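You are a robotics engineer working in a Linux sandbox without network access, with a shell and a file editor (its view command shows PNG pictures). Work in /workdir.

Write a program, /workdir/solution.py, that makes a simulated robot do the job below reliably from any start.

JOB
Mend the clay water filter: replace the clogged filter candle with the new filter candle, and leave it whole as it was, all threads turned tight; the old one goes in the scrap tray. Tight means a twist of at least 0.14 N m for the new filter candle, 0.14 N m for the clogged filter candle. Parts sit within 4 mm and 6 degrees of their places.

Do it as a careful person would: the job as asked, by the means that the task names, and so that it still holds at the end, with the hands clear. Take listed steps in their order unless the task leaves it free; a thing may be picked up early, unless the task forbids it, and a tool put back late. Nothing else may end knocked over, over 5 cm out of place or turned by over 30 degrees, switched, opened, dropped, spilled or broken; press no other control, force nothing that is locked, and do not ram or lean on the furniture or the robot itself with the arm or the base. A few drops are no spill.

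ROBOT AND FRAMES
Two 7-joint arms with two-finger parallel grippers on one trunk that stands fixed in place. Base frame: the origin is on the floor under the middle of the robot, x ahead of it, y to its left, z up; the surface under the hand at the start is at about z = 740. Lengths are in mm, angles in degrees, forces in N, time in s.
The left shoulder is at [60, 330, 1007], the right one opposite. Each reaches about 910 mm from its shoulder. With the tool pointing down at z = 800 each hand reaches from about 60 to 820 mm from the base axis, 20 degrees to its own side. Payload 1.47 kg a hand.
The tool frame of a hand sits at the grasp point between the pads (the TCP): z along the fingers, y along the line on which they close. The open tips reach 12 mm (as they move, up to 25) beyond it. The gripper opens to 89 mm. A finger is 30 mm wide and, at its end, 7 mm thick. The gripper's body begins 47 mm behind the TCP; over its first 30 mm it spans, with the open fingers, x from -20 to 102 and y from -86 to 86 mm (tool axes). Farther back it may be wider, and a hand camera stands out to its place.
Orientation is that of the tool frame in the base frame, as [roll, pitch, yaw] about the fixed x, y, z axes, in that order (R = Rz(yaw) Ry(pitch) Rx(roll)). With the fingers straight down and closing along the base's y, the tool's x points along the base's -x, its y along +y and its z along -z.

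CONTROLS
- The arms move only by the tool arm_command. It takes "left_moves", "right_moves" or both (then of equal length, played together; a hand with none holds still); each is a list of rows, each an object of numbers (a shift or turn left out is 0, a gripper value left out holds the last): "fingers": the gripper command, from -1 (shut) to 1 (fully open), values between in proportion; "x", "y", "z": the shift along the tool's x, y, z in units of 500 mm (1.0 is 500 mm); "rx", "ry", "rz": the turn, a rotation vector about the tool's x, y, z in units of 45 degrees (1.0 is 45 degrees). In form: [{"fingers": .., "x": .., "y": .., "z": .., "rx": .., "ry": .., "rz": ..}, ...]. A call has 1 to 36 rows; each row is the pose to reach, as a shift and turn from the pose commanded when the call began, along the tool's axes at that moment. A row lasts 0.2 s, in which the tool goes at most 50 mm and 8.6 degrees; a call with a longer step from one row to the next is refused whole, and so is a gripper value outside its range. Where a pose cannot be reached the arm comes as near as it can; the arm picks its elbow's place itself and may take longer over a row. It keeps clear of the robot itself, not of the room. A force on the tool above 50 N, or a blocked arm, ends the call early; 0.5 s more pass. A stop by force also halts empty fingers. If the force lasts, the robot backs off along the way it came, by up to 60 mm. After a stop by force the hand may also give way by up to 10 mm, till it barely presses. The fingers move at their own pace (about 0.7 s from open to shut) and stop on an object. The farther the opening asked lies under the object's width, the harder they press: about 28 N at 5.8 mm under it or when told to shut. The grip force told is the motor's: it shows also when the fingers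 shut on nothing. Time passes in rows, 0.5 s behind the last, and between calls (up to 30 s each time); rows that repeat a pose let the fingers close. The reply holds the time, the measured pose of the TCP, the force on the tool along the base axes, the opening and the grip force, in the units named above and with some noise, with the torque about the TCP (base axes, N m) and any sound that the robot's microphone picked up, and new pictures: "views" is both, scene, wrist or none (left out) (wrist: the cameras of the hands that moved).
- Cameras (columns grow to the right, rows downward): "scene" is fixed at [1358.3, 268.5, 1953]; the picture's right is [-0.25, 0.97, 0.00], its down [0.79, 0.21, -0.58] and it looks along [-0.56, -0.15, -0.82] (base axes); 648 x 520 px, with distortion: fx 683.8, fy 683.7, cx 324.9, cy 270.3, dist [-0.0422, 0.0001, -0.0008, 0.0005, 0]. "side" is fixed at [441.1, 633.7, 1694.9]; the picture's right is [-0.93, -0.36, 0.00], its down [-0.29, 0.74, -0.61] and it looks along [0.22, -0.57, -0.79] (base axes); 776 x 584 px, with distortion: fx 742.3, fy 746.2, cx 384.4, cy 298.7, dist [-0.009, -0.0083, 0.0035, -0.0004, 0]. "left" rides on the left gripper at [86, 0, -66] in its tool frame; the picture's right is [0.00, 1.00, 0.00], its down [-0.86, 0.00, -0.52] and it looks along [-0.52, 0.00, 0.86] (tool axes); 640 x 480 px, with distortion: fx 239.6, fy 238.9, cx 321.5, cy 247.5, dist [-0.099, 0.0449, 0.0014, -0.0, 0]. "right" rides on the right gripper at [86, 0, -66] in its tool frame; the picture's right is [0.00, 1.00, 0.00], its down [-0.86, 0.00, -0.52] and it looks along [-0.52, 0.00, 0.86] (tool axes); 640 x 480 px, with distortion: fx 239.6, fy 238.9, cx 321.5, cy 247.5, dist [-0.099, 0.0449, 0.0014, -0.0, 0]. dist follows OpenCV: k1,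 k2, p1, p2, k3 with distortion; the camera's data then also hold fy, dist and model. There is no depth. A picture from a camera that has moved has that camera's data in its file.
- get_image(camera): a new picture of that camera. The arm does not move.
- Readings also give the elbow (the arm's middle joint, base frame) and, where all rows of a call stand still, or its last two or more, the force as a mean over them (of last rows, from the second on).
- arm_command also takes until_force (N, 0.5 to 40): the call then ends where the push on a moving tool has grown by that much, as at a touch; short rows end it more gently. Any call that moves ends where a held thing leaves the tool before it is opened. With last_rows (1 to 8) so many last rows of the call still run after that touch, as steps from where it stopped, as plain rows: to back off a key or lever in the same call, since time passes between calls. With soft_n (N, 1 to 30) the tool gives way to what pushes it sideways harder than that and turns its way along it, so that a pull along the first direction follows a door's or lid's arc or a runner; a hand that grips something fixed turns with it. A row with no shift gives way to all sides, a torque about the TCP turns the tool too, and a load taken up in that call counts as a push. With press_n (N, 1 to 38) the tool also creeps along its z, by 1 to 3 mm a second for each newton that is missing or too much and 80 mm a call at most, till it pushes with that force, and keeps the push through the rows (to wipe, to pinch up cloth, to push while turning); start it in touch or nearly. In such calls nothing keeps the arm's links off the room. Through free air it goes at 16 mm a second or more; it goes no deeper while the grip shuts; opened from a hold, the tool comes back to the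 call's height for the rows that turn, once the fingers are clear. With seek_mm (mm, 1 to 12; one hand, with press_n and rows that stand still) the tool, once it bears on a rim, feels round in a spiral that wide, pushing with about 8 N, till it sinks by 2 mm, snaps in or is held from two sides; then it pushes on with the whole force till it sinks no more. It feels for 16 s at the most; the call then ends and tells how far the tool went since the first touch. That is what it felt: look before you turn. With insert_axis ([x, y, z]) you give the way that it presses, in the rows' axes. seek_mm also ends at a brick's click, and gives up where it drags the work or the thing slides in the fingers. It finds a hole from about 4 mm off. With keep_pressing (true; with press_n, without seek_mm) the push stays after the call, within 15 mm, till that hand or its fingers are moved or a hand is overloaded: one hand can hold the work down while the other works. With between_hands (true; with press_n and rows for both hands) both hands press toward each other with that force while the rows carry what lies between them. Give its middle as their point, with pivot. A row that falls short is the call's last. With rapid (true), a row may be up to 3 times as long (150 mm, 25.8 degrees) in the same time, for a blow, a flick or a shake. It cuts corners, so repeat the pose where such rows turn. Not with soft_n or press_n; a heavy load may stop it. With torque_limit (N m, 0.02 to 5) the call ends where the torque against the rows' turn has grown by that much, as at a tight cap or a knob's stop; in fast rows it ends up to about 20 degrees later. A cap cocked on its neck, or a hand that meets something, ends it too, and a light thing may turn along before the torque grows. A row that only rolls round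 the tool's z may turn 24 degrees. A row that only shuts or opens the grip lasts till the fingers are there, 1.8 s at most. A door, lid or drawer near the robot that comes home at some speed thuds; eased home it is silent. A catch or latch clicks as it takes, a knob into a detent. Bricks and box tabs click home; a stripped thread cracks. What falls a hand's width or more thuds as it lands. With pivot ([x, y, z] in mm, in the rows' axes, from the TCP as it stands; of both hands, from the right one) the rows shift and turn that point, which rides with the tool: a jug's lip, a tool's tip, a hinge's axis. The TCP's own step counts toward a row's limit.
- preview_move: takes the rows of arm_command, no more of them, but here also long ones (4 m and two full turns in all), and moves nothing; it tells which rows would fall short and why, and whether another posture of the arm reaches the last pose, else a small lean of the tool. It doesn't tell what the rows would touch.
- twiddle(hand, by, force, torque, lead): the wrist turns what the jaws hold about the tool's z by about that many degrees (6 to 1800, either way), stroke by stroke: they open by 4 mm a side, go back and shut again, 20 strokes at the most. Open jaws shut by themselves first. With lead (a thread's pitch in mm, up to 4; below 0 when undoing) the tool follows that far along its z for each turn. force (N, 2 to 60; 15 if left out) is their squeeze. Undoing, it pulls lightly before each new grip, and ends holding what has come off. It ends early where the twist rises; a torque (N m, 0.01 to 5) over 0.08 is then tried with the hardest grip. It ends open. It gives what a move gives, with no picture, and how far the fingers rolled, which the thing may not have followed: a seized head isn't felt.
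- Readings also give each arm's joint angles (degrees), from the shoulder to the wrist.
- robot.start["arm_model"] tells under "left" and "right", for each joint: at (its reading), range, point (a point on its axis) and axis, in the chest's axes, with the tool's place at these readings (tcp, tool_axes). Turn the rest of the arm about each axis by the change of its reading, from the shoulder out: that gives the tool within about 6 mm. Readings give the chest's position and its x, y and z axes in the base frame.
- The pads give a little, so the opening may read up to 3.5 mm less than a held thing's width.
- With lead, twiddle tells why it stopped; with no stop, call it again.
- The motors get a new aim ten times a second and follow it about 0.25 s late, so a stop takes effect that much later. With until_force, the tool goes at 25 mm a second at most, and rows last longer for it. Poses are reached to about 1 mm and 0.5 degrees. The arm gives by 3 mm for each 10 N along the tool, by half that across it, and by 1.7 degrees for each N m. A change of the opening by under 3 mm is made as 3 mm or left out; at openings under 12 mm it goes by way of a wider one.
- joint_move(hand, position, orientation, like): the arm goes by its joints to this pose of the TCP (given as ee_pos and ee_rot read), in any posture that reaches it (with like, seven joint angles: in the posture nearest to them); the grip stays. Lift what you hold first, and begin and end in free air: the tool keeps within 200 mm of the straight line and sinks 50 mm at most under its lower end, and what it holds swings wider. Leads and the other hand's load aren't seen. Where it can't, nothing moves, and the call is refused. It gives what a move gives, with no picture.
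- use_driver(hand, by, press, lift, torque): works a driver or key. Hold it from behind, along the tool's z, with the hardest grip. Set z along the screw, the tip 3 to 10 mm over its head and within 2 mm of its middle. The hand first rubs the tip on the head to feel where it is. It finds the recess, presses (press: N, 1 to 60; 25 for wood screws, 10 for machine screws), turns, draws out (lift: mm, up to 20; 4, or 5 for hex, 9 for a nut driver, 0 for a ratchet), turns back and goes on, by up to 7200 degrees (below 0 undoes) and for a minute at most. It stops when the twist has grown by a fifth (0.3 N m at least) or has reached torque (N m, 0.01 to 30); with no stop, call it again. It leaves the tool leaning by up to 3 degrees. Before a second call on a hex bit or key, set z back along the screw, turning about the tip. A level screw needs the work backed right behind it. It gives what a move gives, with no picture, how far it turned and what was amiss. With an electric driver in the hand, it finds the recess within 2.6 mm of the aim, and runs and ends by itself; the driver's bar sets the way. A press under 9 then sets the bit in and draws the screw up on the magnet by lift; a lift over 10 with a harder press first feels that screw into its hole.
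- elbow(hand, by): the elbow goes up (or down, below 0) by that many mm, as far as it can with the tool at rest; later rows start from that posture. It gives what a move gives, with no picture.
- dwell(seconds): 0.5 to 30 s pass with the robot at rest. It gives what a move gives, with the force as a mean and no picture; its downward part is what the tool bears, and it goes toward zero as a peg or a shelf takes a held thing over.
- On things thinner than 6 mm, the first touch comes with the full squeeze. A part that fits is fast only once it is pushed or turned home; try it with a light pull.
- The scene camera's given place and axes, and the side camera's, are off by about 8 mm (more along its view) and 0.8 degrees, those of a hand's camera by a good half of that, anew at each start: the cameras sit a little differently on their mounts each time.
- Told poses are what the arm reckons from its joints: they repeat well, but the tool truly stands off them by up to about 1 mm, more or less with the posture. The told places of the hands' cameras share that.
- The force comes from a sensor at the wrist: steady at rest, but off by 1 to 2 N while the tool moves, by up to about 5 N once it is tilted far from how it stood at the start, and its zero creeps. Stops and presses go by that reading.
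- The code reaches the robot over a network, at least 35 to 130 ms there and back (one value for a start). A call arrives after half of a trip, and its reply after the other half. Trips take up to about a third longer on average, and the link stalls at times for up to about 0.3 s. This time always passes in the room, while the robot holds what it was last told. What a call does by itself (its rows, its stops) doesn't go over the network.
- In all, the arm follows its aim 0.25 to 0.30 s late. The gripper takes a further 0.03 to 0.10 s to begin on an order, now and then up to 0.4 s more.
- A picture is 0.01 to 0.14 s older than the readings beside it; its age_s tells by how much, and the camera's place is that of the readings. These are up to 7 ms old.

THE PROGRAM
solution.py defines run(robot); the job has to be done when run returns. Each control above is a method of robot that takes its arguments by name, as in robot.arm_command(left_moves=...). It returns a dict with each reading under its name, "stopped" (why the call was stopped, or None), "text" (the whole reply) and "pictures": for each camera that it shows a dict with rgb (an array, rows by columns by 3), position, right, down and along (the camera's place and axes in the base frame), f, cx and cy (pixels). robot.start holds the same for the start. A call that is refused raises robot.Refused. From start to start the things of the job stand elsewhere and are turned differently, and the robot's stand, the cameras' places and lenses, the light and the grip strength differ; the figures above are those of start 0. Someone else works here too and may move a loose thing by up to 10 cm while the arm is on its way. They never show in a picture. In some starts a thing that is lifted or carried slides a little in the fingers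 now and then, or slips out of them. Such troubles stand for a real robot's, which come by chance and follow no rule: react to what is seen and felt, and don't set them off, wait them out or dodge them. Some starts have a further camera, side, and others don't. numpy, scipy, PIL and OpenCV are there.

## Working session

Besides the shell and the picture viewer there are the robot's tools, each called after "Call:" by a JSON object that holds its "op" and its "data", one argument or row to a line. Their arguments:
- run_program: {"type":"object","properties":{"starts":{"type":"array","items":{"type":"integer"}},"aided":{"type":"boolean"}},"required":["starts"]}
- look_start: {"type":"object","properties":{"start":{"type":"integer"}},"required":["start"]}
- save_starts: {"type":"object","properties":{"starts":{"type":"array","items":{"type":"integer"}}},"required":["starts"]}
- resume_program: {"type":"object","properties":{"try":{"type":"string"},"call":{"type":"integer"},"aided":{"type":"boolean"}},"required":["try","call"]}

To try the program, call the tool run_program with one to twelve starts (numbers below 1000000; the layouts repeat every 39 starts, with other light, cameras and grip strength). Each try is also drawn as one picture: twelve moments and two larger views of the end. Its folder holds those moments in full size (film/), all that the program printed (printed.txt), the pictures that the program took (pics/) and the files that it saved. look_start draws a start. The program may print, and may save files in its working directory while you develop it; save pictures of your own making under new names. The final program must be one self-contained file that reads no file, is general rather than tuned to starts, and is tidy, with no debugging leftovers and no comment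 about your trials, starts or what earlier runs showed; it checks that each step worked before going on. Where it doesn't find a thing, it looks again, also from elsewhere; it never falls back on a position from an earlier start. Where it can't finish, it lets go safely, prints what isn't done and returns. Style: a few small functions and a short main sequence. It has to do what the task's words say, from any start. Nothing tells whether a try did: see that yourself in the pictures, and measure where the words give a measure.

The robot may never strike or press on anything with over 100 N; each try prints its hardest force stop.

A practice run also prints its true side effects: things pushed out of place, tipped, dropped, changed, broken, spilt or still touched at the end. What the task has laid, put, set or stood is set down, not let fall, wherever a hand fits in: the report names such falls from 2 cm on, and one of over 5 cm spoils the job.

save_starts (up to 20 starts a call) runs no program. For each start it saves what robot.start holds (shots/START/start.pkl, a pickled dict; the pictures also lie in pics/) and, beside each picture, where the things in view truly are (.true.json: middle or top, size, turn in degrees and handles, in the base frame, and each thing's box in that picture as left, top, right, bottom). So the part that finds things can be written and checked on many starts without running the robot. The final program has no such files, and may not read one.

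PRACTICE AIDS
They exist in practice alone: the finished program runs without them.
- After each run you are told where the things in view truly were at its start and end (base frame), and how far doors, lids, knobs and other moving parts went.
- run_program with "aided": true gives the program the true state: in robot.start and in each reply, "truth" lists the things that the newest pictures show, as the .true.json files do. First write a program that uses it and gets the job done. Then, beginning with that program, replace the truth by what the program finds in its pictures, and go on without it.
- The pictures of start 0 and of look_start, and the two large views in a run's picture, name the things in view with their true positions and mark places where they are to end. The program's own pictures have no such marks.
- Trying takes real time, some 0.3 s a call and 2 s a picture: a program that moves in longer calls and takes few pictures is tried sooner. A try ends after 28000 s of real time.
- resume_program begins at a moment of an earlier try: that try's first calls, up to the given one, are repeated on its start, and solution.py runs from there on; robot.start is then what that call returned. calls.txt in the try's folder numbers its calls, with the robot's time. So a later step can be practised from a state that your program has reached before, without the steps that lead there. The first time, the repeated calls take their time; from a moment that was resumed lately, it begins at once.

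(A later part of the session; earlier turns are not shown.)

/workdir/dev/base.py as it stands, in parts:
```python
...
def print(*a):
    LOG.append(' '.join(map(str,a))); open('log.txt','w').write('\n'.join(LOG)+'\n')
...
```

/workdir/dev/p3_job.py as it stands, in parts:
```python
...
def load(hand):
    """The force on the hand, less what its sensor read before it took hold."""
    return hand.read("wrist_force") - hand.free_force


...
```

View /workdir/runs/035_start132/film.png

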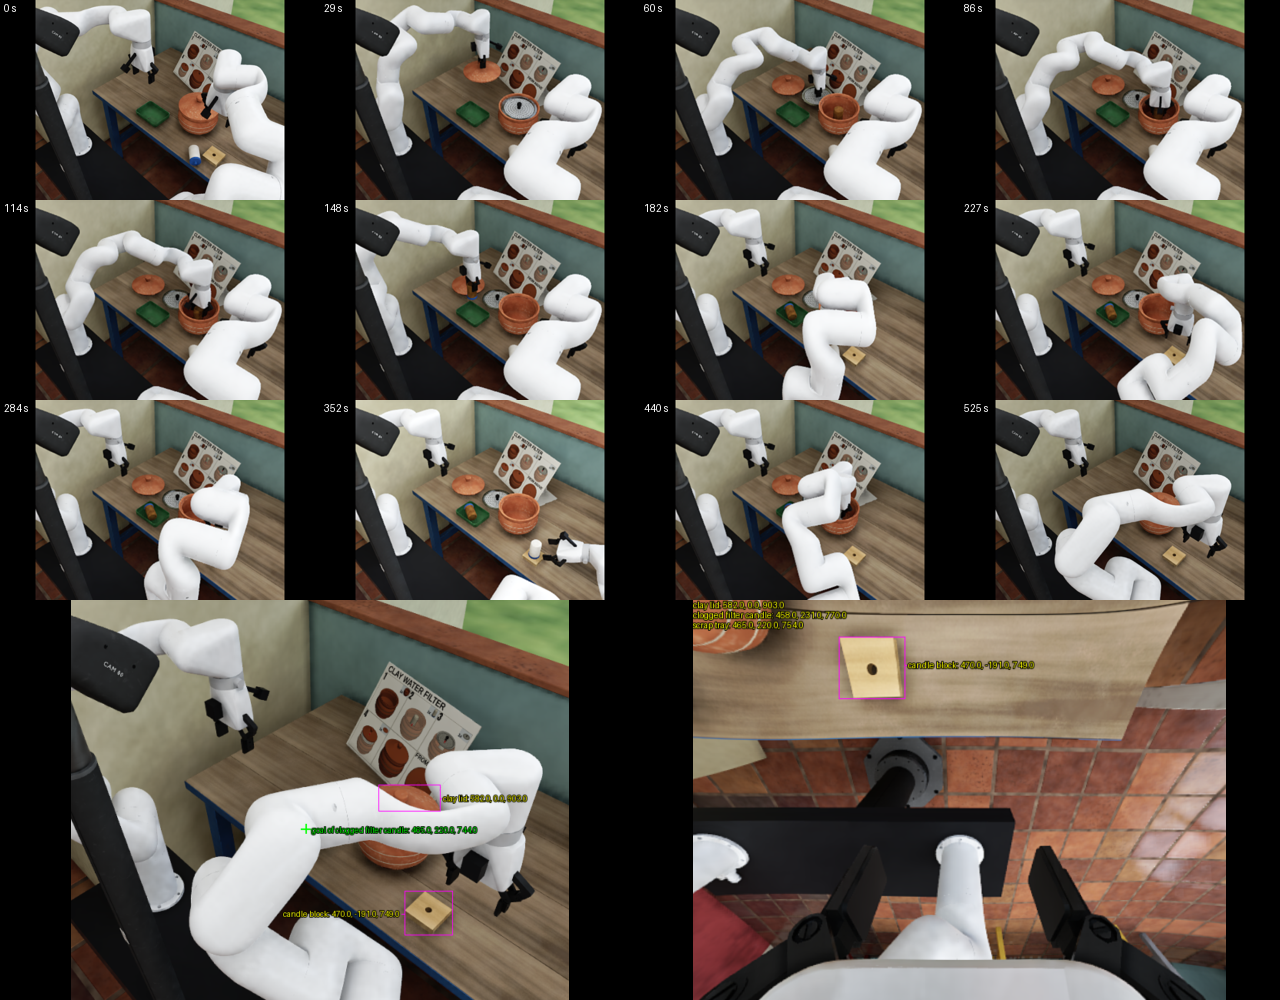

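View /workdir/runs/035_start125/film.png

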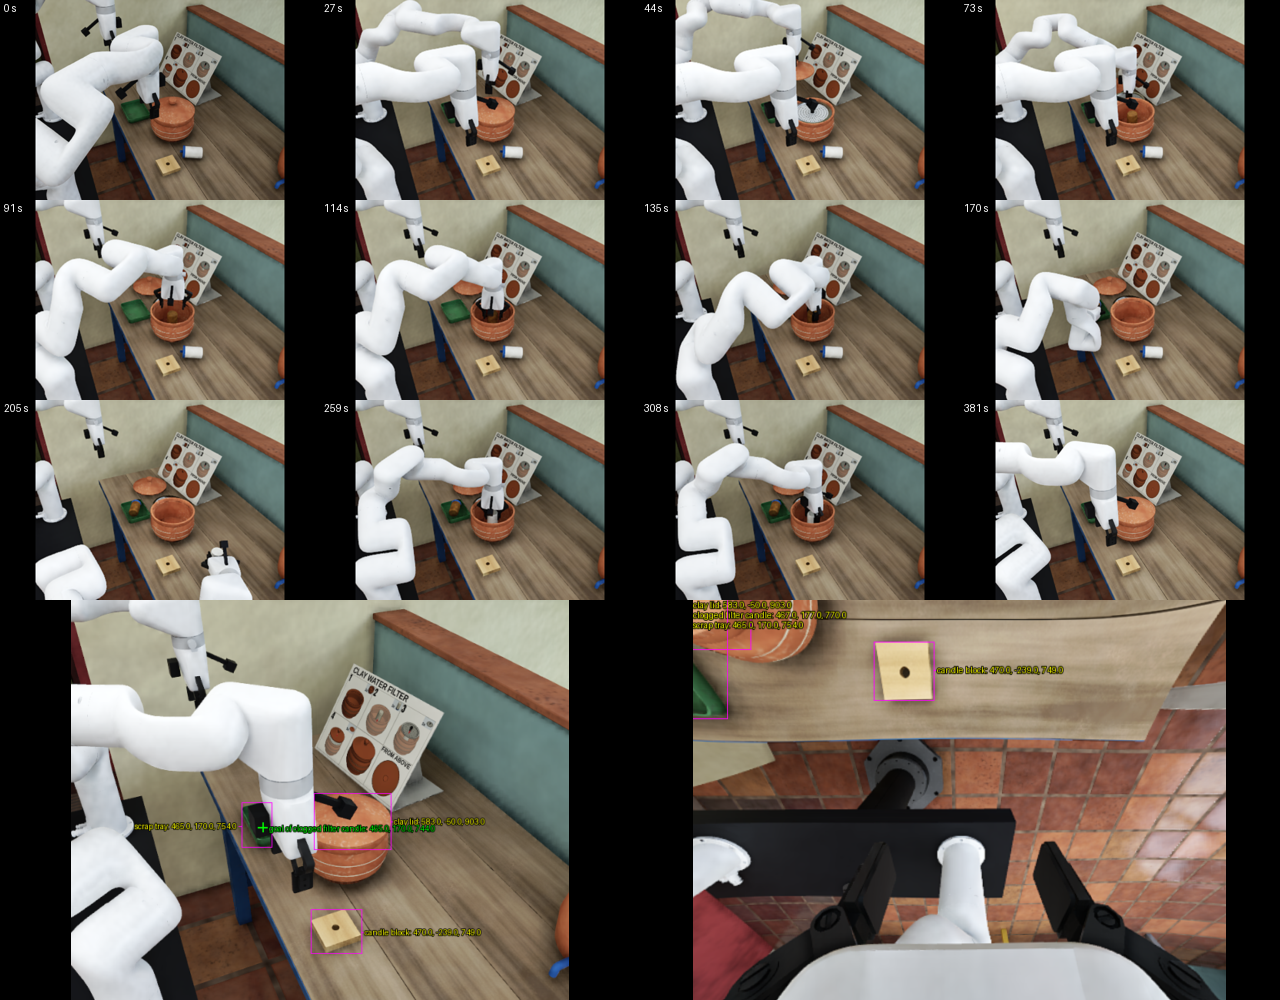

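```bash
cd /workdir; ls runs/035_start132; ls runs/035_start132/pics | tail -5; head -5 runs/035_start132/calls.txt
```

```text
calls.txt
film
film.png
pics
printed.txt
solution.py
333_left.png
336_left.json
336_left.png
343_left.json
343_left.png
1 0.3 s get_image
2 0.4 s get_image
3 6.8 s arm_command
4 8.6 s arm_command
5 13.8 s arm_command
```

Call:
{"op": "run_program", "data": {
  "starts": [133,134,135,136,137,138,139,140,141,142,143,144]
}}

```text
start 133: the program ran to its end; ended at 402 s after 216 calls; force stops 0; side effects: none; picture: runs/036_start133/film.png
truly, at the start (base frame, mm): clay lid middle [580.0, 0.0, 903.0], turned -90.0 degrees; new filter candle middle [554.0, -247.0, 766.0], turned 17.0 degrees; scrap top [465.0, 220.0, 744.0], turned -90.0 degrees; candle block middle [470.0, -190.0, 749.0], turned -90.0 degrees; upper filter jar middle [580.0, 0.0, 808.0], turned -90.0 degrees; scrap tray middle [465.0, 220.0, 754.0], turned -90.0 degrees
truly, at the end (base frame, mm): clay lid middle [580.0, 0.0, 903.0], turned -92.0 degrees; new filter candle middle [580.0, 0.0, 809.0], turned 103.0 degrees; clogged filter candle middle [466.0, 223.0, 770.0], turned -27.0 degrees; scrap top [465.0, 220.0, 744.0], turned -90.0 degrees; scrap tray middle [465.0, 220.0, 754.0], turned -90.0 degrees; candle block middle [470.0, -190.0, 749.0], turned -90.0 degrees
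Setback: the lid slipped out of the fingers.
The filter is mended.

start 134: the program ran to its end; ended at 377 s after 206 calls; force stops 0; side effects: none; picture: runs/036_start134/film.png
truly, at the start (base frame, mm): clay lid middle [580.0, 0.0, 903.0], turned -90.0 degrees; new filter candle middle [522.0, -291.0, 766.0], turned -158.0 degrees; scrap top [465.0, 220.0, 744.0], turned -90.0 degrees; scrap tray middle [465.0, 220.0, 754.0], turned -90.0 degrees; upper filter jar middle [580.0, 0.0, 808.0], turned -90.0 degrees; candle block middle [470.0, -190.0, 749.0], turned -90.0 degrees
truly, at the end (base frame, mm): clay lid middle [581.0, -1.0, 903.0], turned -90.0 degrees; new filter candle middle [580.0, 0.0, 809.0], turned 105.0 degrees; clogged filter candle middle [468.0, 226.0, 770.0], turned -27.0 degrees; scrap top [465.0, 220.0, 744.0], turned -90.0 degrees; scrap tray middle [465.0, 220.0, 754.0], turned -90.0 degrees; candle block middle [470.0, -190.0, 749.0], turned -90.0 degrees
The filter is mended.

start 135: the program ran to its end; ended at 407 s after 219 calls; force stops 0; side effects: none; picture: runs/036_start135/film.png
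truly, at the start (base frame, mm): clay lid middle [580.0, -100.0, 903.0], turned -90.0 degrees; new filter candle middle [587.0, -319.0, 766.0], turned 91.0 degrees; scrap top [465.0, 120.0, 744.0], turned -90.0 degrees; candle block middle [470.0, -290.0, 749.0], turned -90.0 degrees; scrap tray middle [465.0, 120.0, 754.0], turned -90.0 degrees; upper filter jar middle [580.0, -100.0, 808.0], turned -90.0 degrees
truly, at the end (base frame, mm): clay lid middle [581.0, -100.0, 903.0], turned -87.0 degrees; new filter candle middle [580.0, -99.0, 809.0], turned -23.0 degrees; clogged filter candle middle [464.0, 130.0, 770.0], turned -28.0 degrees; scrap top [465.0, 120.0, 744.0], turned -90.0 degrees; candle block middle [470.0, -290.0, 749.0], turned -90.0 degrees; scrap tray middle [465.0, 120.0, 754.0], turned -90.0 degrees; upper filter jar middle [580.0, -99.0, 808.0], turned -90.0 degrees
Setback: the lid did not come up with the hand.
The filter is mended.

start 136: the program ran to its end; ended at 416 s after 222 calls; force stops 0; side effects: none; picture: runs/036_start136/film.png
truly, at the start (base frame, mm): clay lid middle [580.0, 50.0, 903.0], turned -90.0 degrees; new filter candle middle [460.0, -232.0, 766.0], turned -3.0 degrees; scrap top [465.0, 270.0, 744.0], turned -90.0 degrees; candle block middle [470.0, -139.0, 749.0], turned -91.0 degrees; upper filter jar middle [580.0, 50.0, 808.0], turned -90.0 degrees; scrap tray middle [465.0, 270.0, 754.0], turned -90.0 degrees
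truly, at the end (base frame, mm): clay lid middle [581.0, 49.0, 903.0], turned -90.0 degrees; new filter candle middle [580.0, 50.0, 809.0], turned 144.0 degrees; clogged filter candle middle [455.0, 259.0, 770.0], turned 179.0 degrees; scrap top [465.0, 270.0, 744.0], turned -90.0 degrees; scrap tray middle [465.0, 270.0, 754.0], turned -90.0 degrees; candle block middle [470.0, -135.0, 749.0], turned -89.0 degrees; upper filter jar middle [580.0, 50.0, 808.0], turned -90.0 degrees
Setback: the new candle slipped out of the fingers.
The filter is mended.

start 137: the program ran to its end; ended at 439 s after 228 calls; force stops 0; side effects: none; picture: runs/036_start137/film.png
truly, at the start (base frame, mm): clay lid middle [680.0, -50.0, 903.0], turned -90.0 degrees; new filter candle middle [678.0, -228.0, 766.0], turned 172.0 degrees; scrap top [565.0, 170.0, 744.0], turned -90.0 degrees; candle block middle [570.0, -240.0, 749.0], turned -90.0 degrees
truly, at the end (base frame, mm): clay lid middle [681.0, -51.0, 903.0], turned -90.0 degrees; new filter candle middle [681.0, -50.0, 809.0], turned 40.0 degrees; clogged filter candle middle [580.0, 172.0, 770.0], turned -24.0 degrees; scrap top [565.0, 170.0, 744.0], turned -90.0 degrees; candle block middle [570.0, -240.0, 749.0], turned -90.0 degrees; scrap tray middle [565.0, 170.0, 754.0], turned -90.0 degrees
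The filter is mended.

start 138: the program ran to its end; ended at 462 s after 254 calls; force stops 0; side effects: none; picture: runs/036_start138/film.png
truly, at the start (base frame, mm): clay lid middle [630.0, -100.0, 903.0], turned -90.0 degrees; new filter candle middle [633.0, -269.0, 766.0], turned 172.0 degrees; scrap top [515.0, 120.0, 744.0], turned -90.0 degrees; scrap tray middle [515.0, 120.0, 754.0], turned -90.0 degrees; candle block middle [520.0, -290.0, 749.0], turned -90.0 degrees; upper filter jar middle [630.0, -100.0, 808.0], turned -90.0 degrees
truly, at the end (base frame, mm): clay lid middle [631.0, -101.0, 903.0], turned -87.0 degrees; new filter candle middle [630.0, -100.0, 809.0], turned 47.0 degrees; clogged filter candle middle [510.0, 133.0, 770.0], turned -27.0 degrees; scrap top [515.0, 120.0, 744.0], turned -90.0 degrees; candle block middle [520.0, -290.0, 749.0], turned -90.0 degrees; scrap tray middle [515.0, 120.0, 754.0], turned -90.0 degrees; upper filter jar middle [630.0, -100.0, 808.0], turned -90.0 degrees
Setback: the new candle did not come up with the hand.
Setback: the new candle did not come up with the hand.
The filter is mended.

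start 139: the program ran to its end; ended at 390 s after 208 calls; force stops 0; side effects: none; picture: runs/036_start139/film.png
truly, at the start (base frame, mm): clay lid middle [680.0, -50.0, 903.0], turned -90.0 degrees; new filter candle middle [719.0, -279.0, 766.0], turned -79.0 degrees; scrap top [565.0, 170.0, 744.0], turned -90.0 degrees; scrap tray middle [565.0, 170.0, 754.0], turned -90.0 degrees; candle block middle [602.0, -216.0, 749.0], turned -80.0 degrees; upper filter jar middle [680.0, -50.0, 808.0], turned -90.0 degrees
truly, at the end (base frame, mm): clay lid middle [682.0, -50.0, 903.0], turned -90.0 degrees; new filter candle middle [681.0, -49.0, 809.0], turned 138.0 degrees; clogged filter candle middle [575.0, 175.0, 770.0], turned -27.0 degrees; scrap top [565.0, 170.0, 744.0], turned -90.0 degrees; scrap tray middle [565.0, 170.0, 754.0], turned -90.0 degrees; candle block middle [603.0, -216.0, 749.0], turned -80.0 degrees
The filter is mended.

start 140: the program ran to its end; ended at 441 s after 236 calls; force stops 0; side effects: none; picture: runs/036_start140/film.png
truly, at the start (base frame, mm): clay lid middle [580.0, 0.0, 903.0], turned -90.0 degrees; new filter candle middle [598.0, -214.0, 766.0], turned 164.0 degrees; scrap top [465.0, 220.0, 744.0], turned -90.0 degrees; candle block middle [470.0, -190.0, 749.0], turned -90.0 degrees; upper filter jar middle [580.0, 0.0, 808.0], turned -90.0 degrees; scrap tray middle [465.0, 220.0, 754.0], turned -90.0 degrees
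truly, at the end (base frame, mm): clay lid middle [581.0, -1.0, 903.0], turned -90.0 degrees; new filter candle middle [580.0, 0.0, 809.0], turned 75.0 degrees; clogged filter candle middle [464.0, 216.0, 770.0], turned -180.0 degrees; scrap top [465.0, 220.0, 744.0], turned -90.0 degrees; scrap tray middle [465.0, 220.0, 754.0], turned -90.0 degrees; candle block middle [470.0, -190.0, 749.0], turned -90.0 degrees
Setback: the new candle did not come up with the hand.
Setback: the sieve did not come up with the hand.
The filter is mended.

start 141: the program ran to its end; ended at 393 s after 205 calls; force stops 0; side effects: none; picture: runs/036_start141/film.png
truly, at the start (base frame, mm): clay lid middle [580.0, 0.0, 903.0], turned -90.0 degrees; new filter candle middle [569.0, -164.0, 766.0], turned -177.0 degrees; scrap top [465.0, 220.0, 744.0], turned -90.0 degrees; scrap tray middle [465.0, 220.0, 754.0], turned -90.0 degrees; candle block middle [470.0, -190.0, 749.0], turned -90.0 degrees; upper filter jar middle [580.0, 0.0, 808.0], turned -90.0 degrees
truly, at the end (base frame, mm): clay lid middle [581.0, -1.0, 903.0], turned -90.0 degrees; new filter candle middle [580.0, 0.0, 809.0], turned 116.0 degrees; clogged filter candle middle [471.0, 229.0, 770.0], turned -27.0 degrees; scrap top [465.0, 220.0, 744.0], turned -90.0 degrees; scrap tray middle [465.0, 220.0, 754.0], turned -90.0 degrees; candle block middle [470.0, -190.0, 749.0], turned -90.0 degrees
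The filter is mended.

start 142: the program ran to its end; ended at 450 s after 237 calls; force stops 0; side effects: none; picture: runs/036_start142/film.png
truly, at the start (base frame, mm): clay lid middle [630.0, -50.0, 903.0], turned -90.0 degrees; new filter candle middle [633.0, -238.0, 766.0], turned 67.0 degrees; scrap top [515.0, 170.0, 744.0], turned -90.0 degrees; scrap tray middle [515.0, 170.0, 754.0], turned -90.0 degrees; candle block middle [520.0, -240.0, 749.0], turned -90.0 degrees
truly, at the end (base frame, mm): clay lid middle [631.0, -50.0, 903.0], turned -90.0 degrees; new filter candle middle [630.0, -49.0, 809.0], turned 94.0 degrees; clogged filter candle middle [527.0, 170.0, 770.0], turned -24.0 degrees; scrap top [515.0, 170.0, 744.0], turned -90.0 degrees; candle block middle [520.0, -240.0, 749.0], turned -90.0 degrees; scrap tray middle [515.0, 170.0, 754.0], turned -90.0 degrees
Setback: the lid slipped out of the fingers.
The filter is mended.

start 143: the program ran to its end; ended at 417 s after 211 calls; force stops 0; side effects: none; picture: runs/036_start143/film.png
truly, at the start (base frame, mm): clay lid middle [580.0, 0.0, 903.0], turned -90.0 degrees; new filter candle middle [463.0, -264.0, 766.0], turned -82.0 degrees; scrap top [465.0, 220.0, 744.0], turned -90.0 degrees; scrap tray middle [465.0, 220.0, 754.0], turned -90.0 degrees; upper filter jar middle [580.0, 0.0, 808.0], turned -90.0 degrees; candle block middle [567.0, -196.0, 749.0], turned -82.0 degrees
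truly, at the end (base frame, mm): clay lid middle [583.0, 0.0, 903.0], turned -90.0 degrees; new filter candle middle [582.0, 1.0, 809.0], turned -63.0 degrees; clogged filter candle middle [469.0, 226.0, 770.0], turned -27.0 degrees; scrap top [465.0, 220.0, 744.0], turned -90.0 degrees; scrap tray middle [465.0, 220.0, 754.0], turned -90.0 degrees; candle block middle [567.0, -196.0, 749.0], turned -82.0 degrees
The filter is mended.

start 144: the program ran to its end; ended at 380 s after 201 calls; force stops 0; side effects: none; picture: runs/036_start144/film.png
truly, at the start (base frame, mm): clay lid middle [630.0, -50.0, 903.0], turned -90.0 degrees; new filter candle middle [667.0, -247.0, 766.0], turned -10.0 degrees; scrap top [515.0, 170.0, 744.0], turned -90.0 degrees; candle block middle [520.0, -240.0, 749.0], turned -90.0 degrees; scrap tray middle [515.0, 170.0, 754.0], turned -90.0 degrees; upper filter jar middle [630.0, -50.0, 808.0], turned -90.0 degrees
truly, at the end (base frame, mm): clay lid middle [632.0, -51.0, 903.0], turned -90.0 degrees; new filter candle middle [630.0, -50.0, 809.0], turned 95.0 degrees; clogged filter candle middle [528.0, 171.0, 770.0], turned -23.0 degrees; scrap top [515.0, 170.0, 744.0], turned -90.0 degrees; candle block middle [520.0, -240.0, 749.0], turned -90.0 degrees; scrap tray middle [515.0, 170.0, 754.0], turned -90.0 degrees
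The filter is mended.
```

```bash
cd /workdir; cat runs/036_start138/pics/$(ls runs/036_start138/pics | grep json | sed -n 20p) | tr -d ' \n' | cut -c1-500; echo; python3 - <<'EOF'
import glob,json
for s in (138,140):
    print(s)
    for f in sorted(glob.glob(f'runs/036_start{s}/pics/*right.json')):
        j=json.load(open(f)); print(f.split('/')[-1][:3], [round(v) for v in j['position']], end='; ')
    print()
EOF
```

```text
{"position":[571.5,194.8,969.3],"right":[0.714,-0.7001,-0.0029],"down":[-0.5984,-0.6124,0.5165],"along":[-0.3633,-0.3672,-0.8563],"f":239.6,"cx":321.5,"cy":247.5,"fy":238.9,"dist":[-0.099,0.0449,0.0014,-0.0,0],"model":"radial","age_s":0.115}

138
000 [330, -278, 1170]; 001 [330, -278, 1170]; 056 [578, -170, 970]; 101 [546, -88, 955]; 105 [574, 179, 950]; 108 [478, 58, 952]; 116 [575, 181, 978]; 119 [572, 195, 969]; 120 [571, 195, 969]; 122 [606, -282, 946]; 124 [718, -261, 961]; 127 [638, -356, 899]; 133 [624, -355, 866]; 139 [607, -283, 945]; 141 [718, -263, 962]; 144 [619, -355, 900]; 151 [617, -355, 864]; 155 [766, -401, 868]; 161 [607, -283, 946]; 164 [767, -408, 962]; 167 [554, -400, 860]; 174 [552, -400, 824]; 182 [526, -323, 963]; 188 [607, -282, 994]; 191 [606, -283, 955]; 198 [606, -283, 921]; 204 [606, -283, 991]; 206 [607, -284, 956]; 212 [606, -284, 921]; 216 [711, -67, 1054]; 217 [711, -67, 1054]; 221 [542, -89, 936]; 
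140
000 [340, -179, 1146]; 001 [340, -179, 1146]; 119 [552, -162, 945]; 121 [683, -195, 961]; 125 [477, -176, 869]; 132 [476, -176, 824]; 139 [553, -160, 944]; 141 [681, -194, 962]; 144 [472, -188, 864]; 151 [471, -188, 826]; 159 [488, -218, 961]; 166 [552, -160, 995]; 168 [552, -160, 956]; 176 [552, -160, 919]; 179 [656, 47, 1054]; 180 [656, 47, 1054]; 185 [493, -3, 936]; 
```

```bash
cd /workdir; python3 - <<'EOF'
from PIL import Image, ImageDraw
sets=[(138,'133'),(138,'151'),(138,'198'),(138,'212'),(140,'132'),(140,'151')]
W=Image.new('RGB',(3*426,2*320))
for k,(s,n) in enumerate(sets):
    im=Image.open(f'runs/036_start{s}/pics/{n}_right.png').convert('RGB').resize((426,320)); ImageDraw.Draw(im).text((5,5),f'{s} #{n}',fill='yellow')
    W.paste(im,((k%3)*426,(k//3)*320))
W.save('dev/holds.png')
EOF
```

```text
(no output)
```

View /workdir/dev/holds.png

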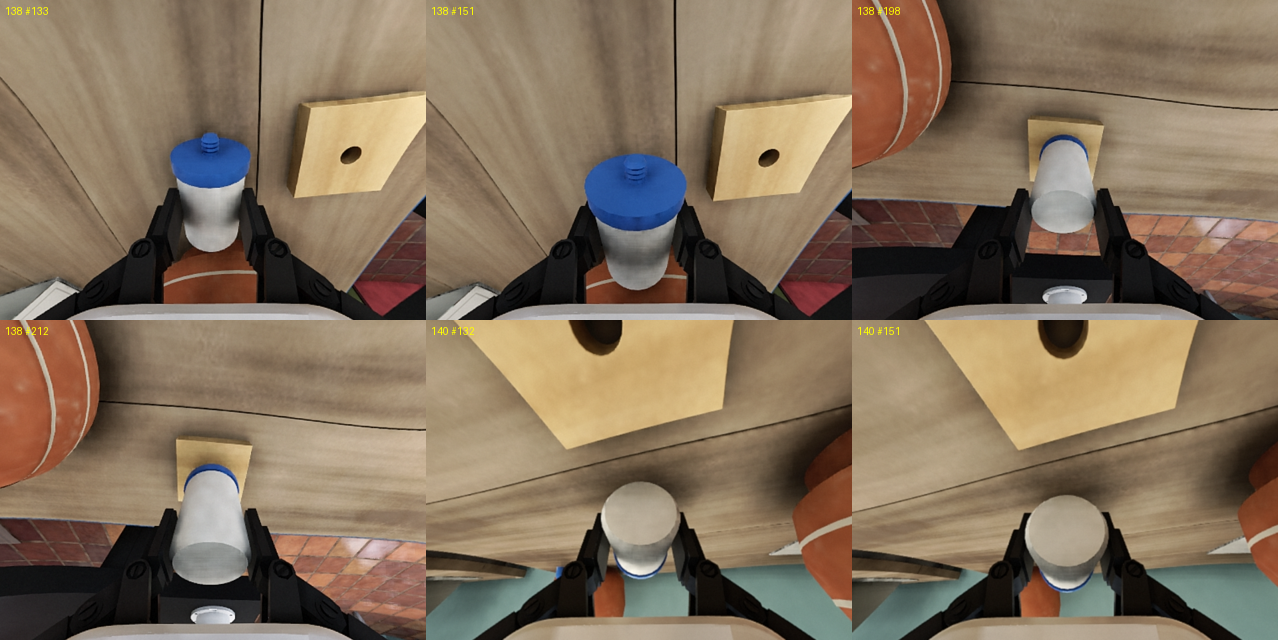

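Call:
{"op": "run_program", "data": {
  "starts": [145,146,147,148,149,150,151,152,153,154,155,156]
}}

```text
start 145: the program ran to its end; ended at 373 s after 203 calls; force stops 0; side effects: none; picture: runs/037_start145/film.png
truly, at the start (base frame, mm): clay lid middle [630.0, 100.0, 903.0], turned -90.0 degrees; new filter candle middle [549.0, -155.0, 766.0], turned 4.0 degrees; scrap top [515.0, 320.0, 744.0], turned -90.0 degrees; scrap tray middle [515.0, 320.0, 754.0], turned -90.0 degrees; candle block middle [520.0, -90.0, 749.0], turned -90.0 degrees; upper filter jar middle [630.0, 100.0, 808.0], turned -90.0 degrees
truly, at the end (base frame, mm): clay lid middle [630.0, 99.0, 903.0], turned -90.0 degrees; new filter candle middle [630.0, 100.0, 809.0], turned 109.0 degrees; clogged filter candle middle [514.0, 315.0, 770.0], turned -165.0 degrees; scrap top [515.0, 320.0, 744.0], turned -90.0 degrees; scrap tray middle [515.0, 320.0, 754.0], turned -90.0 degrees; candle block middle [520.0, -90.0, 749.0], turned -90.0 degrees
The filter is mended.

start 146: the program ran to its end; ended at 380 s after 203 calls; force stops 0; side effects: none; picture: runs/037_start146/film.png
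truly, at the start (base frame, mm): clay lid middle [580.0, 50.0, 903.0], turned -90.0 degrees; new filter candle middle [423.0, -32.0, 766.0], turned -116.0 degrees; scrap top [465.0, 270.0, 744.0], turned -90.0 degrees; candle block middle [470.0, -140.0, 749.0], turned -90.0 degrees; upper filter jar middle [580.0, 50.0, 808.0], turned -90.0 degrees; scrap tray middle [465.0, 270.0, 754.0], turned -90.0 degrees
truly, at the end (base frame, mm): clay lid middle [581.0, 49.0, 903.0], turned -90.0 degrees; new filter candle middle [580.0, 50.0, 809.0], turned 120.0 degrees; clogged filter candle middle [474.0, 268.0, 770.0], turned -32.0 degrees; scrap top [465.0, 270.0, 744.0], turned -90.0 degrees; scrap tray middle [465.0, 270.0, 754.0], turned -90.0 degrees; candle block middle [471.0, -140.0, 749.0], turned -90.0 degrees; upper filter jar middle [580.0, 50.0, 808.0], turned -90.0 degrees
The filter is mended.

start 147: the program ran to its end; ended at 381 s after 202 calls; force stops 0; side effects: none; picture: runs/037_start147/film.png
truly, at the start (base frame, mm): clay lid middle [580.0, 0.0, 903.0], turned -90.0 degrees; new filter candle middle [404.0, -243.0, 766.0], turned -33.0 degrees; scrap top [465.0, 220.0, 744.0], turned -90.0 degrees; candle block middle [470.0, -190.0, 749.0], turned -90.0 degrees; scrap tray middle [465.0, 220.0, 754.0], turned -90.0 degrees; upper filter jar middle [580.0, 0.0, 808.0], turned -90.0 degrees
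truly, at the end (base frame, mm): clay lid middle [581.0, -1.0, 903.0], turned -93.0 degrees; new filter candle middle [580.0, 0.0, 809.0], turned 108.0 degrees; clogged filter candle middle [468.0, 225.0, 770.0], turned -29.0 degrees; scrap top [465.0, 220.0, 744.0], turned -90.0 degrees; scrap tray middle [465.0, 220.0, 754.0], turned -90.0 degrees; candle block middle [470.0, -190.0, 749.0], turned -90.0 degrees
The filter is mended.

start 148: the program ran to its end; ended at 385 s after 203 calls; force stops 0; side effects: none; picture: runs/037_start148/film.png
truly, at the start (base frame, mm): clay lid middle [580.0, 0.0, 903.0], turned -90.0 degrees; new filter candle middle [587.0, -220.0, 766.0], turned -128.0 degrees; scrap top [465.0, 220.0, 744.0], turned -90.0 degrees; scrap tray middle [465.0, 220.0, 754.0], turned -90.0 degrees; candle block middle [470.0, -190.0, 749.0], turned -90.0 degrees; upper filter jar middle [580.0, 0.0, 808.0], turned -90.0 degrees
truly, at the end (base frame, mm): clay lid middle [581.0, -1.0, 903.0], turned -90.0 degrees; new filter candle middle [580.0, 0.0, 809.0], turned 107.0 degrees; clogged filter candle middle [461.0, 234.0, 770.0], turned -29.0 degrees; scrap top [465.0, 220.0, 744.0], turned -90.0 degrees; scrap tray middle [465.0, 220.0, 754.0], turned -90.0 degrees; candle block middle [470.0, -189.0, 749.0], turned -90.0 degrees
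The filter is mended.

start 149: the program ran to its end; ended at 392 s after 204 calls; force stops 0; side effects: none; picture: runs/037_start149/film.png
truly, at the start (base frame, mm): clay lid middle [630.0, 50.0, 903.0], turned -90.0 degrees; new filter candle middle [670.0, -139.0, 766.0], turned 43.0 degrees; scrap top [515.0, 270.0, 744.0], turned -90.0 degrees; scrap tray middle [515.0, 270.0, 754.0], turned -90.0 degrees; upper filter jar middle [630.0, 50.0, 808.0], turned -90.0 degrees; candle block middle [520.0, -140.0, 749.0], turned -90.0 degrees
truly, at the end (base frame, mm): clay lid middle [632.0, 49.0, 903.0], turned -90.0 degrees; new filter candle middle [630.0, 50.0, 809.0], turned 101.0 degrees; clogged filter candle middle [514.0, 264.0, 770.0], turned -166.0 degrees; scrap top [515.0, 270.0, 744.0], turned -90.0 degrees; scrap tray middle [515.0, 270.0, 754.0], turned -90.0 degrees; candle block middle [520.0, -140.0, 749.0], turned -90.0 degrees
The filter is mended.

start 150: the program ran to its end; ended at 429 s after 225 calls; force stops 0; side effects: none; picture: runs/037_start150/film.png
truly, at the start (base frame, mm): clay lid middle [680.0, -50.0, 903.0], turned -90.0 degrees; new filter candle middle [712.0, -252.0, 766.0], turned -155.0 degrees; scrap top [565.0, 170.0, 744.0], turned -90.0 degrees; candle block middle [570.0, -240.0, 749.0], turned -90.0 degrees; upper filter jar middle [680.0, -50.0, 808.0], turned -90.0 degrees; scrap tray middle [565.0, 170.0, 754.0], turned -90.0 degrees
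truly, at the end (base frame, mm): clay lid middle [681.0, -51.0, 903.0], turned -92.0 degrees; new filter candle middle [680.0, -50.0, 809.0], turned -88.0 degrees; clogged filter candle middle [575.0, 171.0, 770.0], turned -24.0 degrees; scrap top [565.0, 170.0, 744.0], turned -90.0 degrees; candle block middle [570.0, -240.0, 749.0], turned -90.0 degrees; scrap tray middle [565.0, 170.0, 754.0], turned -90.0 degrees
Setback: the lid slipped out of the fingers.
The filter is mended.

start 151: the program ran to its end; ended at 399 s after 206 calls; force stops 0; side effects: none; picture: runs/037_start151/film.png
truly, at the start (base frame, mm): clay lid middle [630.0, -50.0, 903.0], turned -90.0 degrees; new filter candle middle [458.0, -249.0, 766.0], turned -92.0 degrees; scrap top [515.0, 170.0, 744.0], turned -90.0 degrees; scrap tray middle [515.0, 170.0, 754.0], turned -90.0 degrees; upper filter jar middle [630.0, -50.0, 808.0], turned -90.0 degrees
truly, at the end (base frame, mm): clay lid middle [631.0, -51.0, 903.0], turned -94.0 degrees; new filter candle middle [630.0, -50.0, 809.0], turned -79.0 degrees; clogged filter candle middle [527.0, 169.0, 770.0], turned -24.0 degrees; scrap top [515.0, 170.0, 744.0], turned -90.0 degrees; candle block middle [563.0, -276.0, 749.0], turned -99.0 degrees; scrap tray middle [515.0, 170.0, 754.0], turned -90.0 degrees
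The filter is mended.

start 152: the program ran to its end; ended at 398 s after 212 calls; force stops 0; side effects: none; picture: runs/037_start152/film.png
truly, at the start (base frame, mm): clay lid middle [680.0, -100.0, 903.0], turned -90.0 degrees; new filter candle middle [729.0, -346.0, 766.0], turned 50.0 degrees; scrap top [565.0, 120.0, 744.0], turned -90.0 degrees; scrap tray middle [565.0, 120.0, 754.0], turned -90.0 degrees
truly, at the end (base frame, mm): clay lid middle [680.0, -101.0, 903.0], turned -89.0 degrees; new filter candle middle [680.0, -100.0, 809.0], turned 84.0 degrees; clogged filter candle middle [568.0, 128.0, 770.0], turned -27.0 degrees; scrap top [565.0, 120.0, 744.0], turned -90.0 degrees; candle block middle [570.0, -290.0, 749.0], turned -90.0 degrees; scrap tray middle [565.0, 120.0, 754.0], turned -90.0 degrees
The filter is mended.

start 153: the program ran to its end; ended at 424 s after 226 calls; force stops 0; side effects: none; picture: runs/037_start153/film.png
truly, at the start (base frame, mm): clay lid middle [680.0, -100.0, 903.0], turned -90.0 degrees; new filter candle middle [513.0, -154.0, 766.0], turned 176.0 degrees; scrap top [565.0, 120.0, 744.0], turned -90.0 degrees; candle block middle [570.0, -290.0, 749.0], turned -90.0 degrees; upper filter jar middle [680.0, -100.0, 808.0], turned -90.0 degrees
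truly, at the end (base frame, mm): clay lid middle [683.0, -100.0, 903.0], turned -89.0 degrees; new filter candle middle [682.0, -100.0, 809.0], turned 76.0 degrees; clogged filter candle middle [561.0, 117.0, 770.0], turned -42.0 degrees; scrap top [565.0, 120.0, 744.0], turned -90.0 degrees; candle block middle [570.0, -290.0, 749.0], turned -90.0 degrees; scrap tray middle [565.0, 120.0, 754.0], turned -90.0 degrees
Setback: the fingers missed the lid.
The filter is mended.

start 154: the program ran to its end; ended at 337 s after 178 calls; force stops 0; side effects: none; picture: runs/037_start154/film.png
truly, at the start (base frame, mm): clay lid middle [580.0, 50.0, 903.0], turned -90.0 degrees; new filter candle middle [503.0, -136.0, 795.0], turned 10.0 degrees; scrap top [465.0, 270.0, 744.0], turned -90.0 degrees; scrap tray middle [465.0, 270.0, 754.0], turned -90.0 degrees; candle block middle [551.0, -138.0, 749.0], turned -108.0 degrees; upper filter jar middle [580.0, 50.0, 808.0], turned -90.0 degrees
truly, at the end (base frame, mm): clay lid middle [580.0, 50.0, 903.0], turned -90.0 degrees; new filter candle middle [580.0, 51.0, 809.0], turned -172.0 degrees; clogged filter candle middle [462.0, 264.0, 770.0], turned -165.0 degrees; scrap top [465.0, 270.0, 744.0], turned -90.0 degrees; scrap tray middle [465.0, 270.0, 754.0], turned -90.0 degrees; candle block middle [551.0, -138.0, 749.0], turned -108.0 degrees; upper filter jar middle [580.0, 51.0, 808.0], turned -90.0 degrees
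The filter is mended.

start 155: the program ran to its end; ended at 442 s after 230 calls; force stops 0; side effects: none; picture: runs/037_start155/film.png
truly, at the start (base frame, mm): clay lid middle [630.0, 0.0, 903.0], turned -90.0 degrees; new filter candle middle [461.0, -117.0, 766.0], turned 4.0 degrees; scrap top [515.0, 220.0, 744.0], turned -90.0 degrees; scrap tray middle [515.0, 220.0, 754.0], turned -90.0 degrees; candle block middle [520.0, -190.0, 749.0], turned -90.0 degrees; upper filter jar middle [630.0, 0.0, 808.0], turned -90.0 degrees
truly, at the end (base frame, mm): clay lid middle [631.0, 0.0, 903.0], turned -91.0 degrees; new filter candle middle [630.0, 0.0, 809.0], turned 85.0 degrees; clogged filter candle middle [519.0, 225.0, 770.0], turned -42.0 degrees; scrap top [515.0, 220.0, 744.0], turned -90.0 degrees; scrap tray middle [515.0, 220.0, 754.0], turned -90.0 degrees; candle block middle [520.0, -190.0, 749.0], turned -90.0 degrees
Setback: the hand has no room to handle the new candle.
The filter is mended.

start 156: the program ran to its end; ended at 408 s after 220 calls; force stops 0; side effects: none; picture: runs/037_start156/film.png
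truly, at the start (base frame, mm): clay lid middle [630.0, -50.0, 903.0], turned -90.0 degrees; new filter candle middle [676.0, -210.0, 766.0], turned -133.0 degrees; scrap top [515.0, 170.0, 744.0], turned -90.0 degrees; scrap tray middle [515.0, 170.0, 754.0], turned -90.0 degrees; candle block middle [520.0, -240.0, 749.0], turned -90.0 degrees; upper filter jar middle [630.0, -50.0, 808.0], turned -90.0 degrees
truly, at the end (base frame, mm): clay lid middle [631.0, -50.0, 903.0], turned -93.0 degrees; new filter candle middle [631.0, -50.0, 809.0], turned 97.0 degrees; clogged filter candle middle [514.0, 179.0, 770.0], turned -29.0 degrees; scrap top [515.0, 170.0, 744.0], turned -90.0 degrees; candle block middle [520.0, -240.0, 749.0], turned -90.0 degrees; scrap tray middle [515.0, 170.0, 754.0], turned -90.0 degrees
Setback: the sieve slipped out of the fingers.
The filter is mended.
```

Call:
{"op": "run_program", "data": {
  "starts": [157,158,159]
}}

```text
start 157: the program ran to its end; ended at 373 s after 202 calls; force stops 0; side effects: none; picture: runs/038_start157/film.png
truly, at the start (base frame, mm): clay lid middle [580.0, 0.0, 903.0], turned -90.0 degrees; new filter candle middle [510.0, -263.0, 766.0], turned 27.0 degrees; scrap top [465.0, 220.0, 744.0], turned -90.0 degrees; scrap tray middle [465.0, 220.0, 754.0], turned -90.0 degrees; candle block middle [470.0, -190.0, 749.0], turned -90.0 degrees; upper filter jar middle [580.0, 0.0, 808.0], turned -90.0 degrees
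truly, at the end (base frame, mm): clay lid middle [582.0, 0.0, 903.0], turned -90.0 degrees; new filter candle middle [580.0, 1.0, 809.0], turned 93.0 degrees; clogged filter candle middle [471.0, 228.0, 770.0], turned -27.0 degrees; scrap top [465.0, 220.0, 744.0], turned -90.0 degrees; scrap tray middle [465.0, 220.0, 754.0], turned -90.0 degrees; candle block middle [471.0, -191.0, 749.0], turned -90.0 degrees
The filter is mended.

start 158: the program ran to its end; ended at 384 s after 204 calls; force stops 0; side effects: none; picture: runs/038_start158/film.png
truly, at the start (base frame, mm): clay lid middle [630.0, -50.0, 903.0], turned -90.0 degrees; new filter candle middle [571.0, -335.0, 766.0], turned 55.0 degrees; scrap top [515.0, 170.0, 744.0], turned -90.0 degrees; scrap tray middle [515.0, 170.0, 754.0], turned -90.0 degrees; candle block middle [520.0, -240.0, 749.0], turned -90.0 degrees
truly, at the end (base frame, mm): clay lid middle [631.0, -50.0, 903.0], turned -90.0 degrees; new filter candle middle [630.0, -50.0, 809.0], turned 105.0 degrees; clogged filter candle middle [520.0, 181.0, 770.0], turned -28.0 degrees; scrap top [515.0, 170.0, 744.0], turned -90.0 degrees; candle block middle [520.0, -240.0, 749.0], turned -90.0 degrees; scrap tray middle [515.0, 170.0, 754.0], turned -90.0 degrees
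The filter is mended.

start 159: the program ran to its end; ended at 424 s after 227 calls; force stops 0; side effects: none; picture: runs/038_start159/film.png
truly, at the start (base frame, mm): clay lid middle [630.0, -50.0, 903.0], turned -90.0 degrees; new filter candle middle [447.0, -116.0, 766.0], turned 40.0 degrees; scrap top [515.0, 170.0, 744.0], turned -90.0 degrees; candle block middle [520.0, -240.0, 749.0], turned -90.0 degrees; upper filter jar middle [630.0, -50.0, 808.0], turned -90.0 degrees; scrap tray middle [515.0, 170.0, 754.0], turned -90.0 degrees
truly, at the end (base frame, mm): clay lid middle [631.0, -50.0, 903.0], turned -94.0 degrees; new filter candle middle [630.0, -50.0, 809.0], turned 104.0 degrees; clogged filter candle middle [518.0, 178.0, 770.0], turned -43.0 degrees; scrap top [515.0, 170.0, 744.0], turned -90.0 degrees; candle block middle [520.0, -240.0, 749.0], turned -90.0 degrees; scrap tray middle [515.0, 170.0, 754.0], turned -90.0 degrees
The filter is mended.
```

```bash
cd /workdir; for r in 035_start121 036_start133 037_start153 038_start159; do cmp solution.py runs/$r/solution.py && echo same; done; cat runs/03[5-8]_start*/printed.txt | sort | uniq -c; grep -l Setback runs/03[5-8]_start*/printed.txt | wc -l; grep -c -E "truth|open\(|import os" solution.py; python3 - <<'EOF'
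import glob,json
for f in sorted(glob.glob('runs/037_start153/pics/*left.json')):
    j=json.load(open(f)); print(f.split('/')[-1][:3], [round(v) for v in j['position']], end='; ')
EOF
```

```text
same
same
same
same
      1 Setback: the fingers missed the lid.
      2 Setback: the hand has no room to handle the new candle.
      1 Setback: the lid did not come up with the hand.
      4 Setback: the lid slipped out of the fingers.
      4 Setback: the new candle did not come up with the hand.
      2 Setback: the new candle slipped out of the fingers.
      1 Setback: the sieve did not come up with the hand.
      2 Setback: the sieve slipped out of the fingers.
     39 The filter is mended.
13
0
000 [288, 113, 1225]; 002 [288, 113, 1225]; 009 [702, -120, 1083]; 016 [718, -126, 1059]; 020 [728, 273, 936]; 027 [712, 285, 958]; 030 [710, -122, 1036]; 037 [725, -131, 1011]; 043 [605, 428, 959]; 052 [590, 438, 916]; 211 [699, -112, 1005]; 213 [592, 439, 915]; 219 [604, 429, 889]; 224 [727, -131, 1029]; 230 [712, -121, 1037]; 232 [699, -112, 1005]; 235 [711, 284, 958]; 242 [699, -112, 1003]; 244 [712, 285, 955]; 246 [655, 332, 958]; 253 [674, 321, 931]; 256 [721, -126, 1083]; 263 [704, -114, 1086]; 
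```

View /workdir/runs/037_start153/film.png

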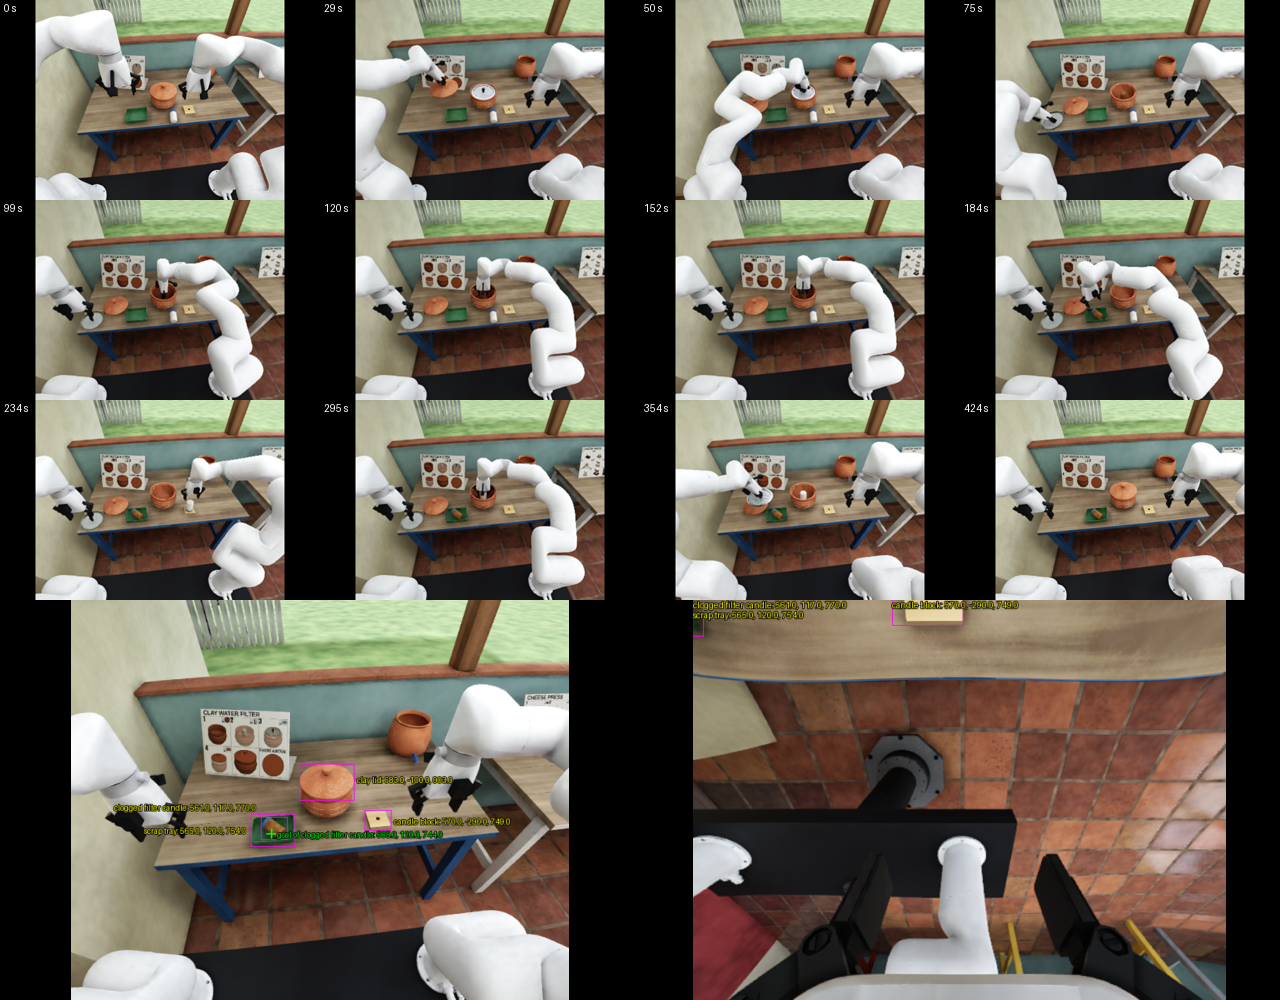

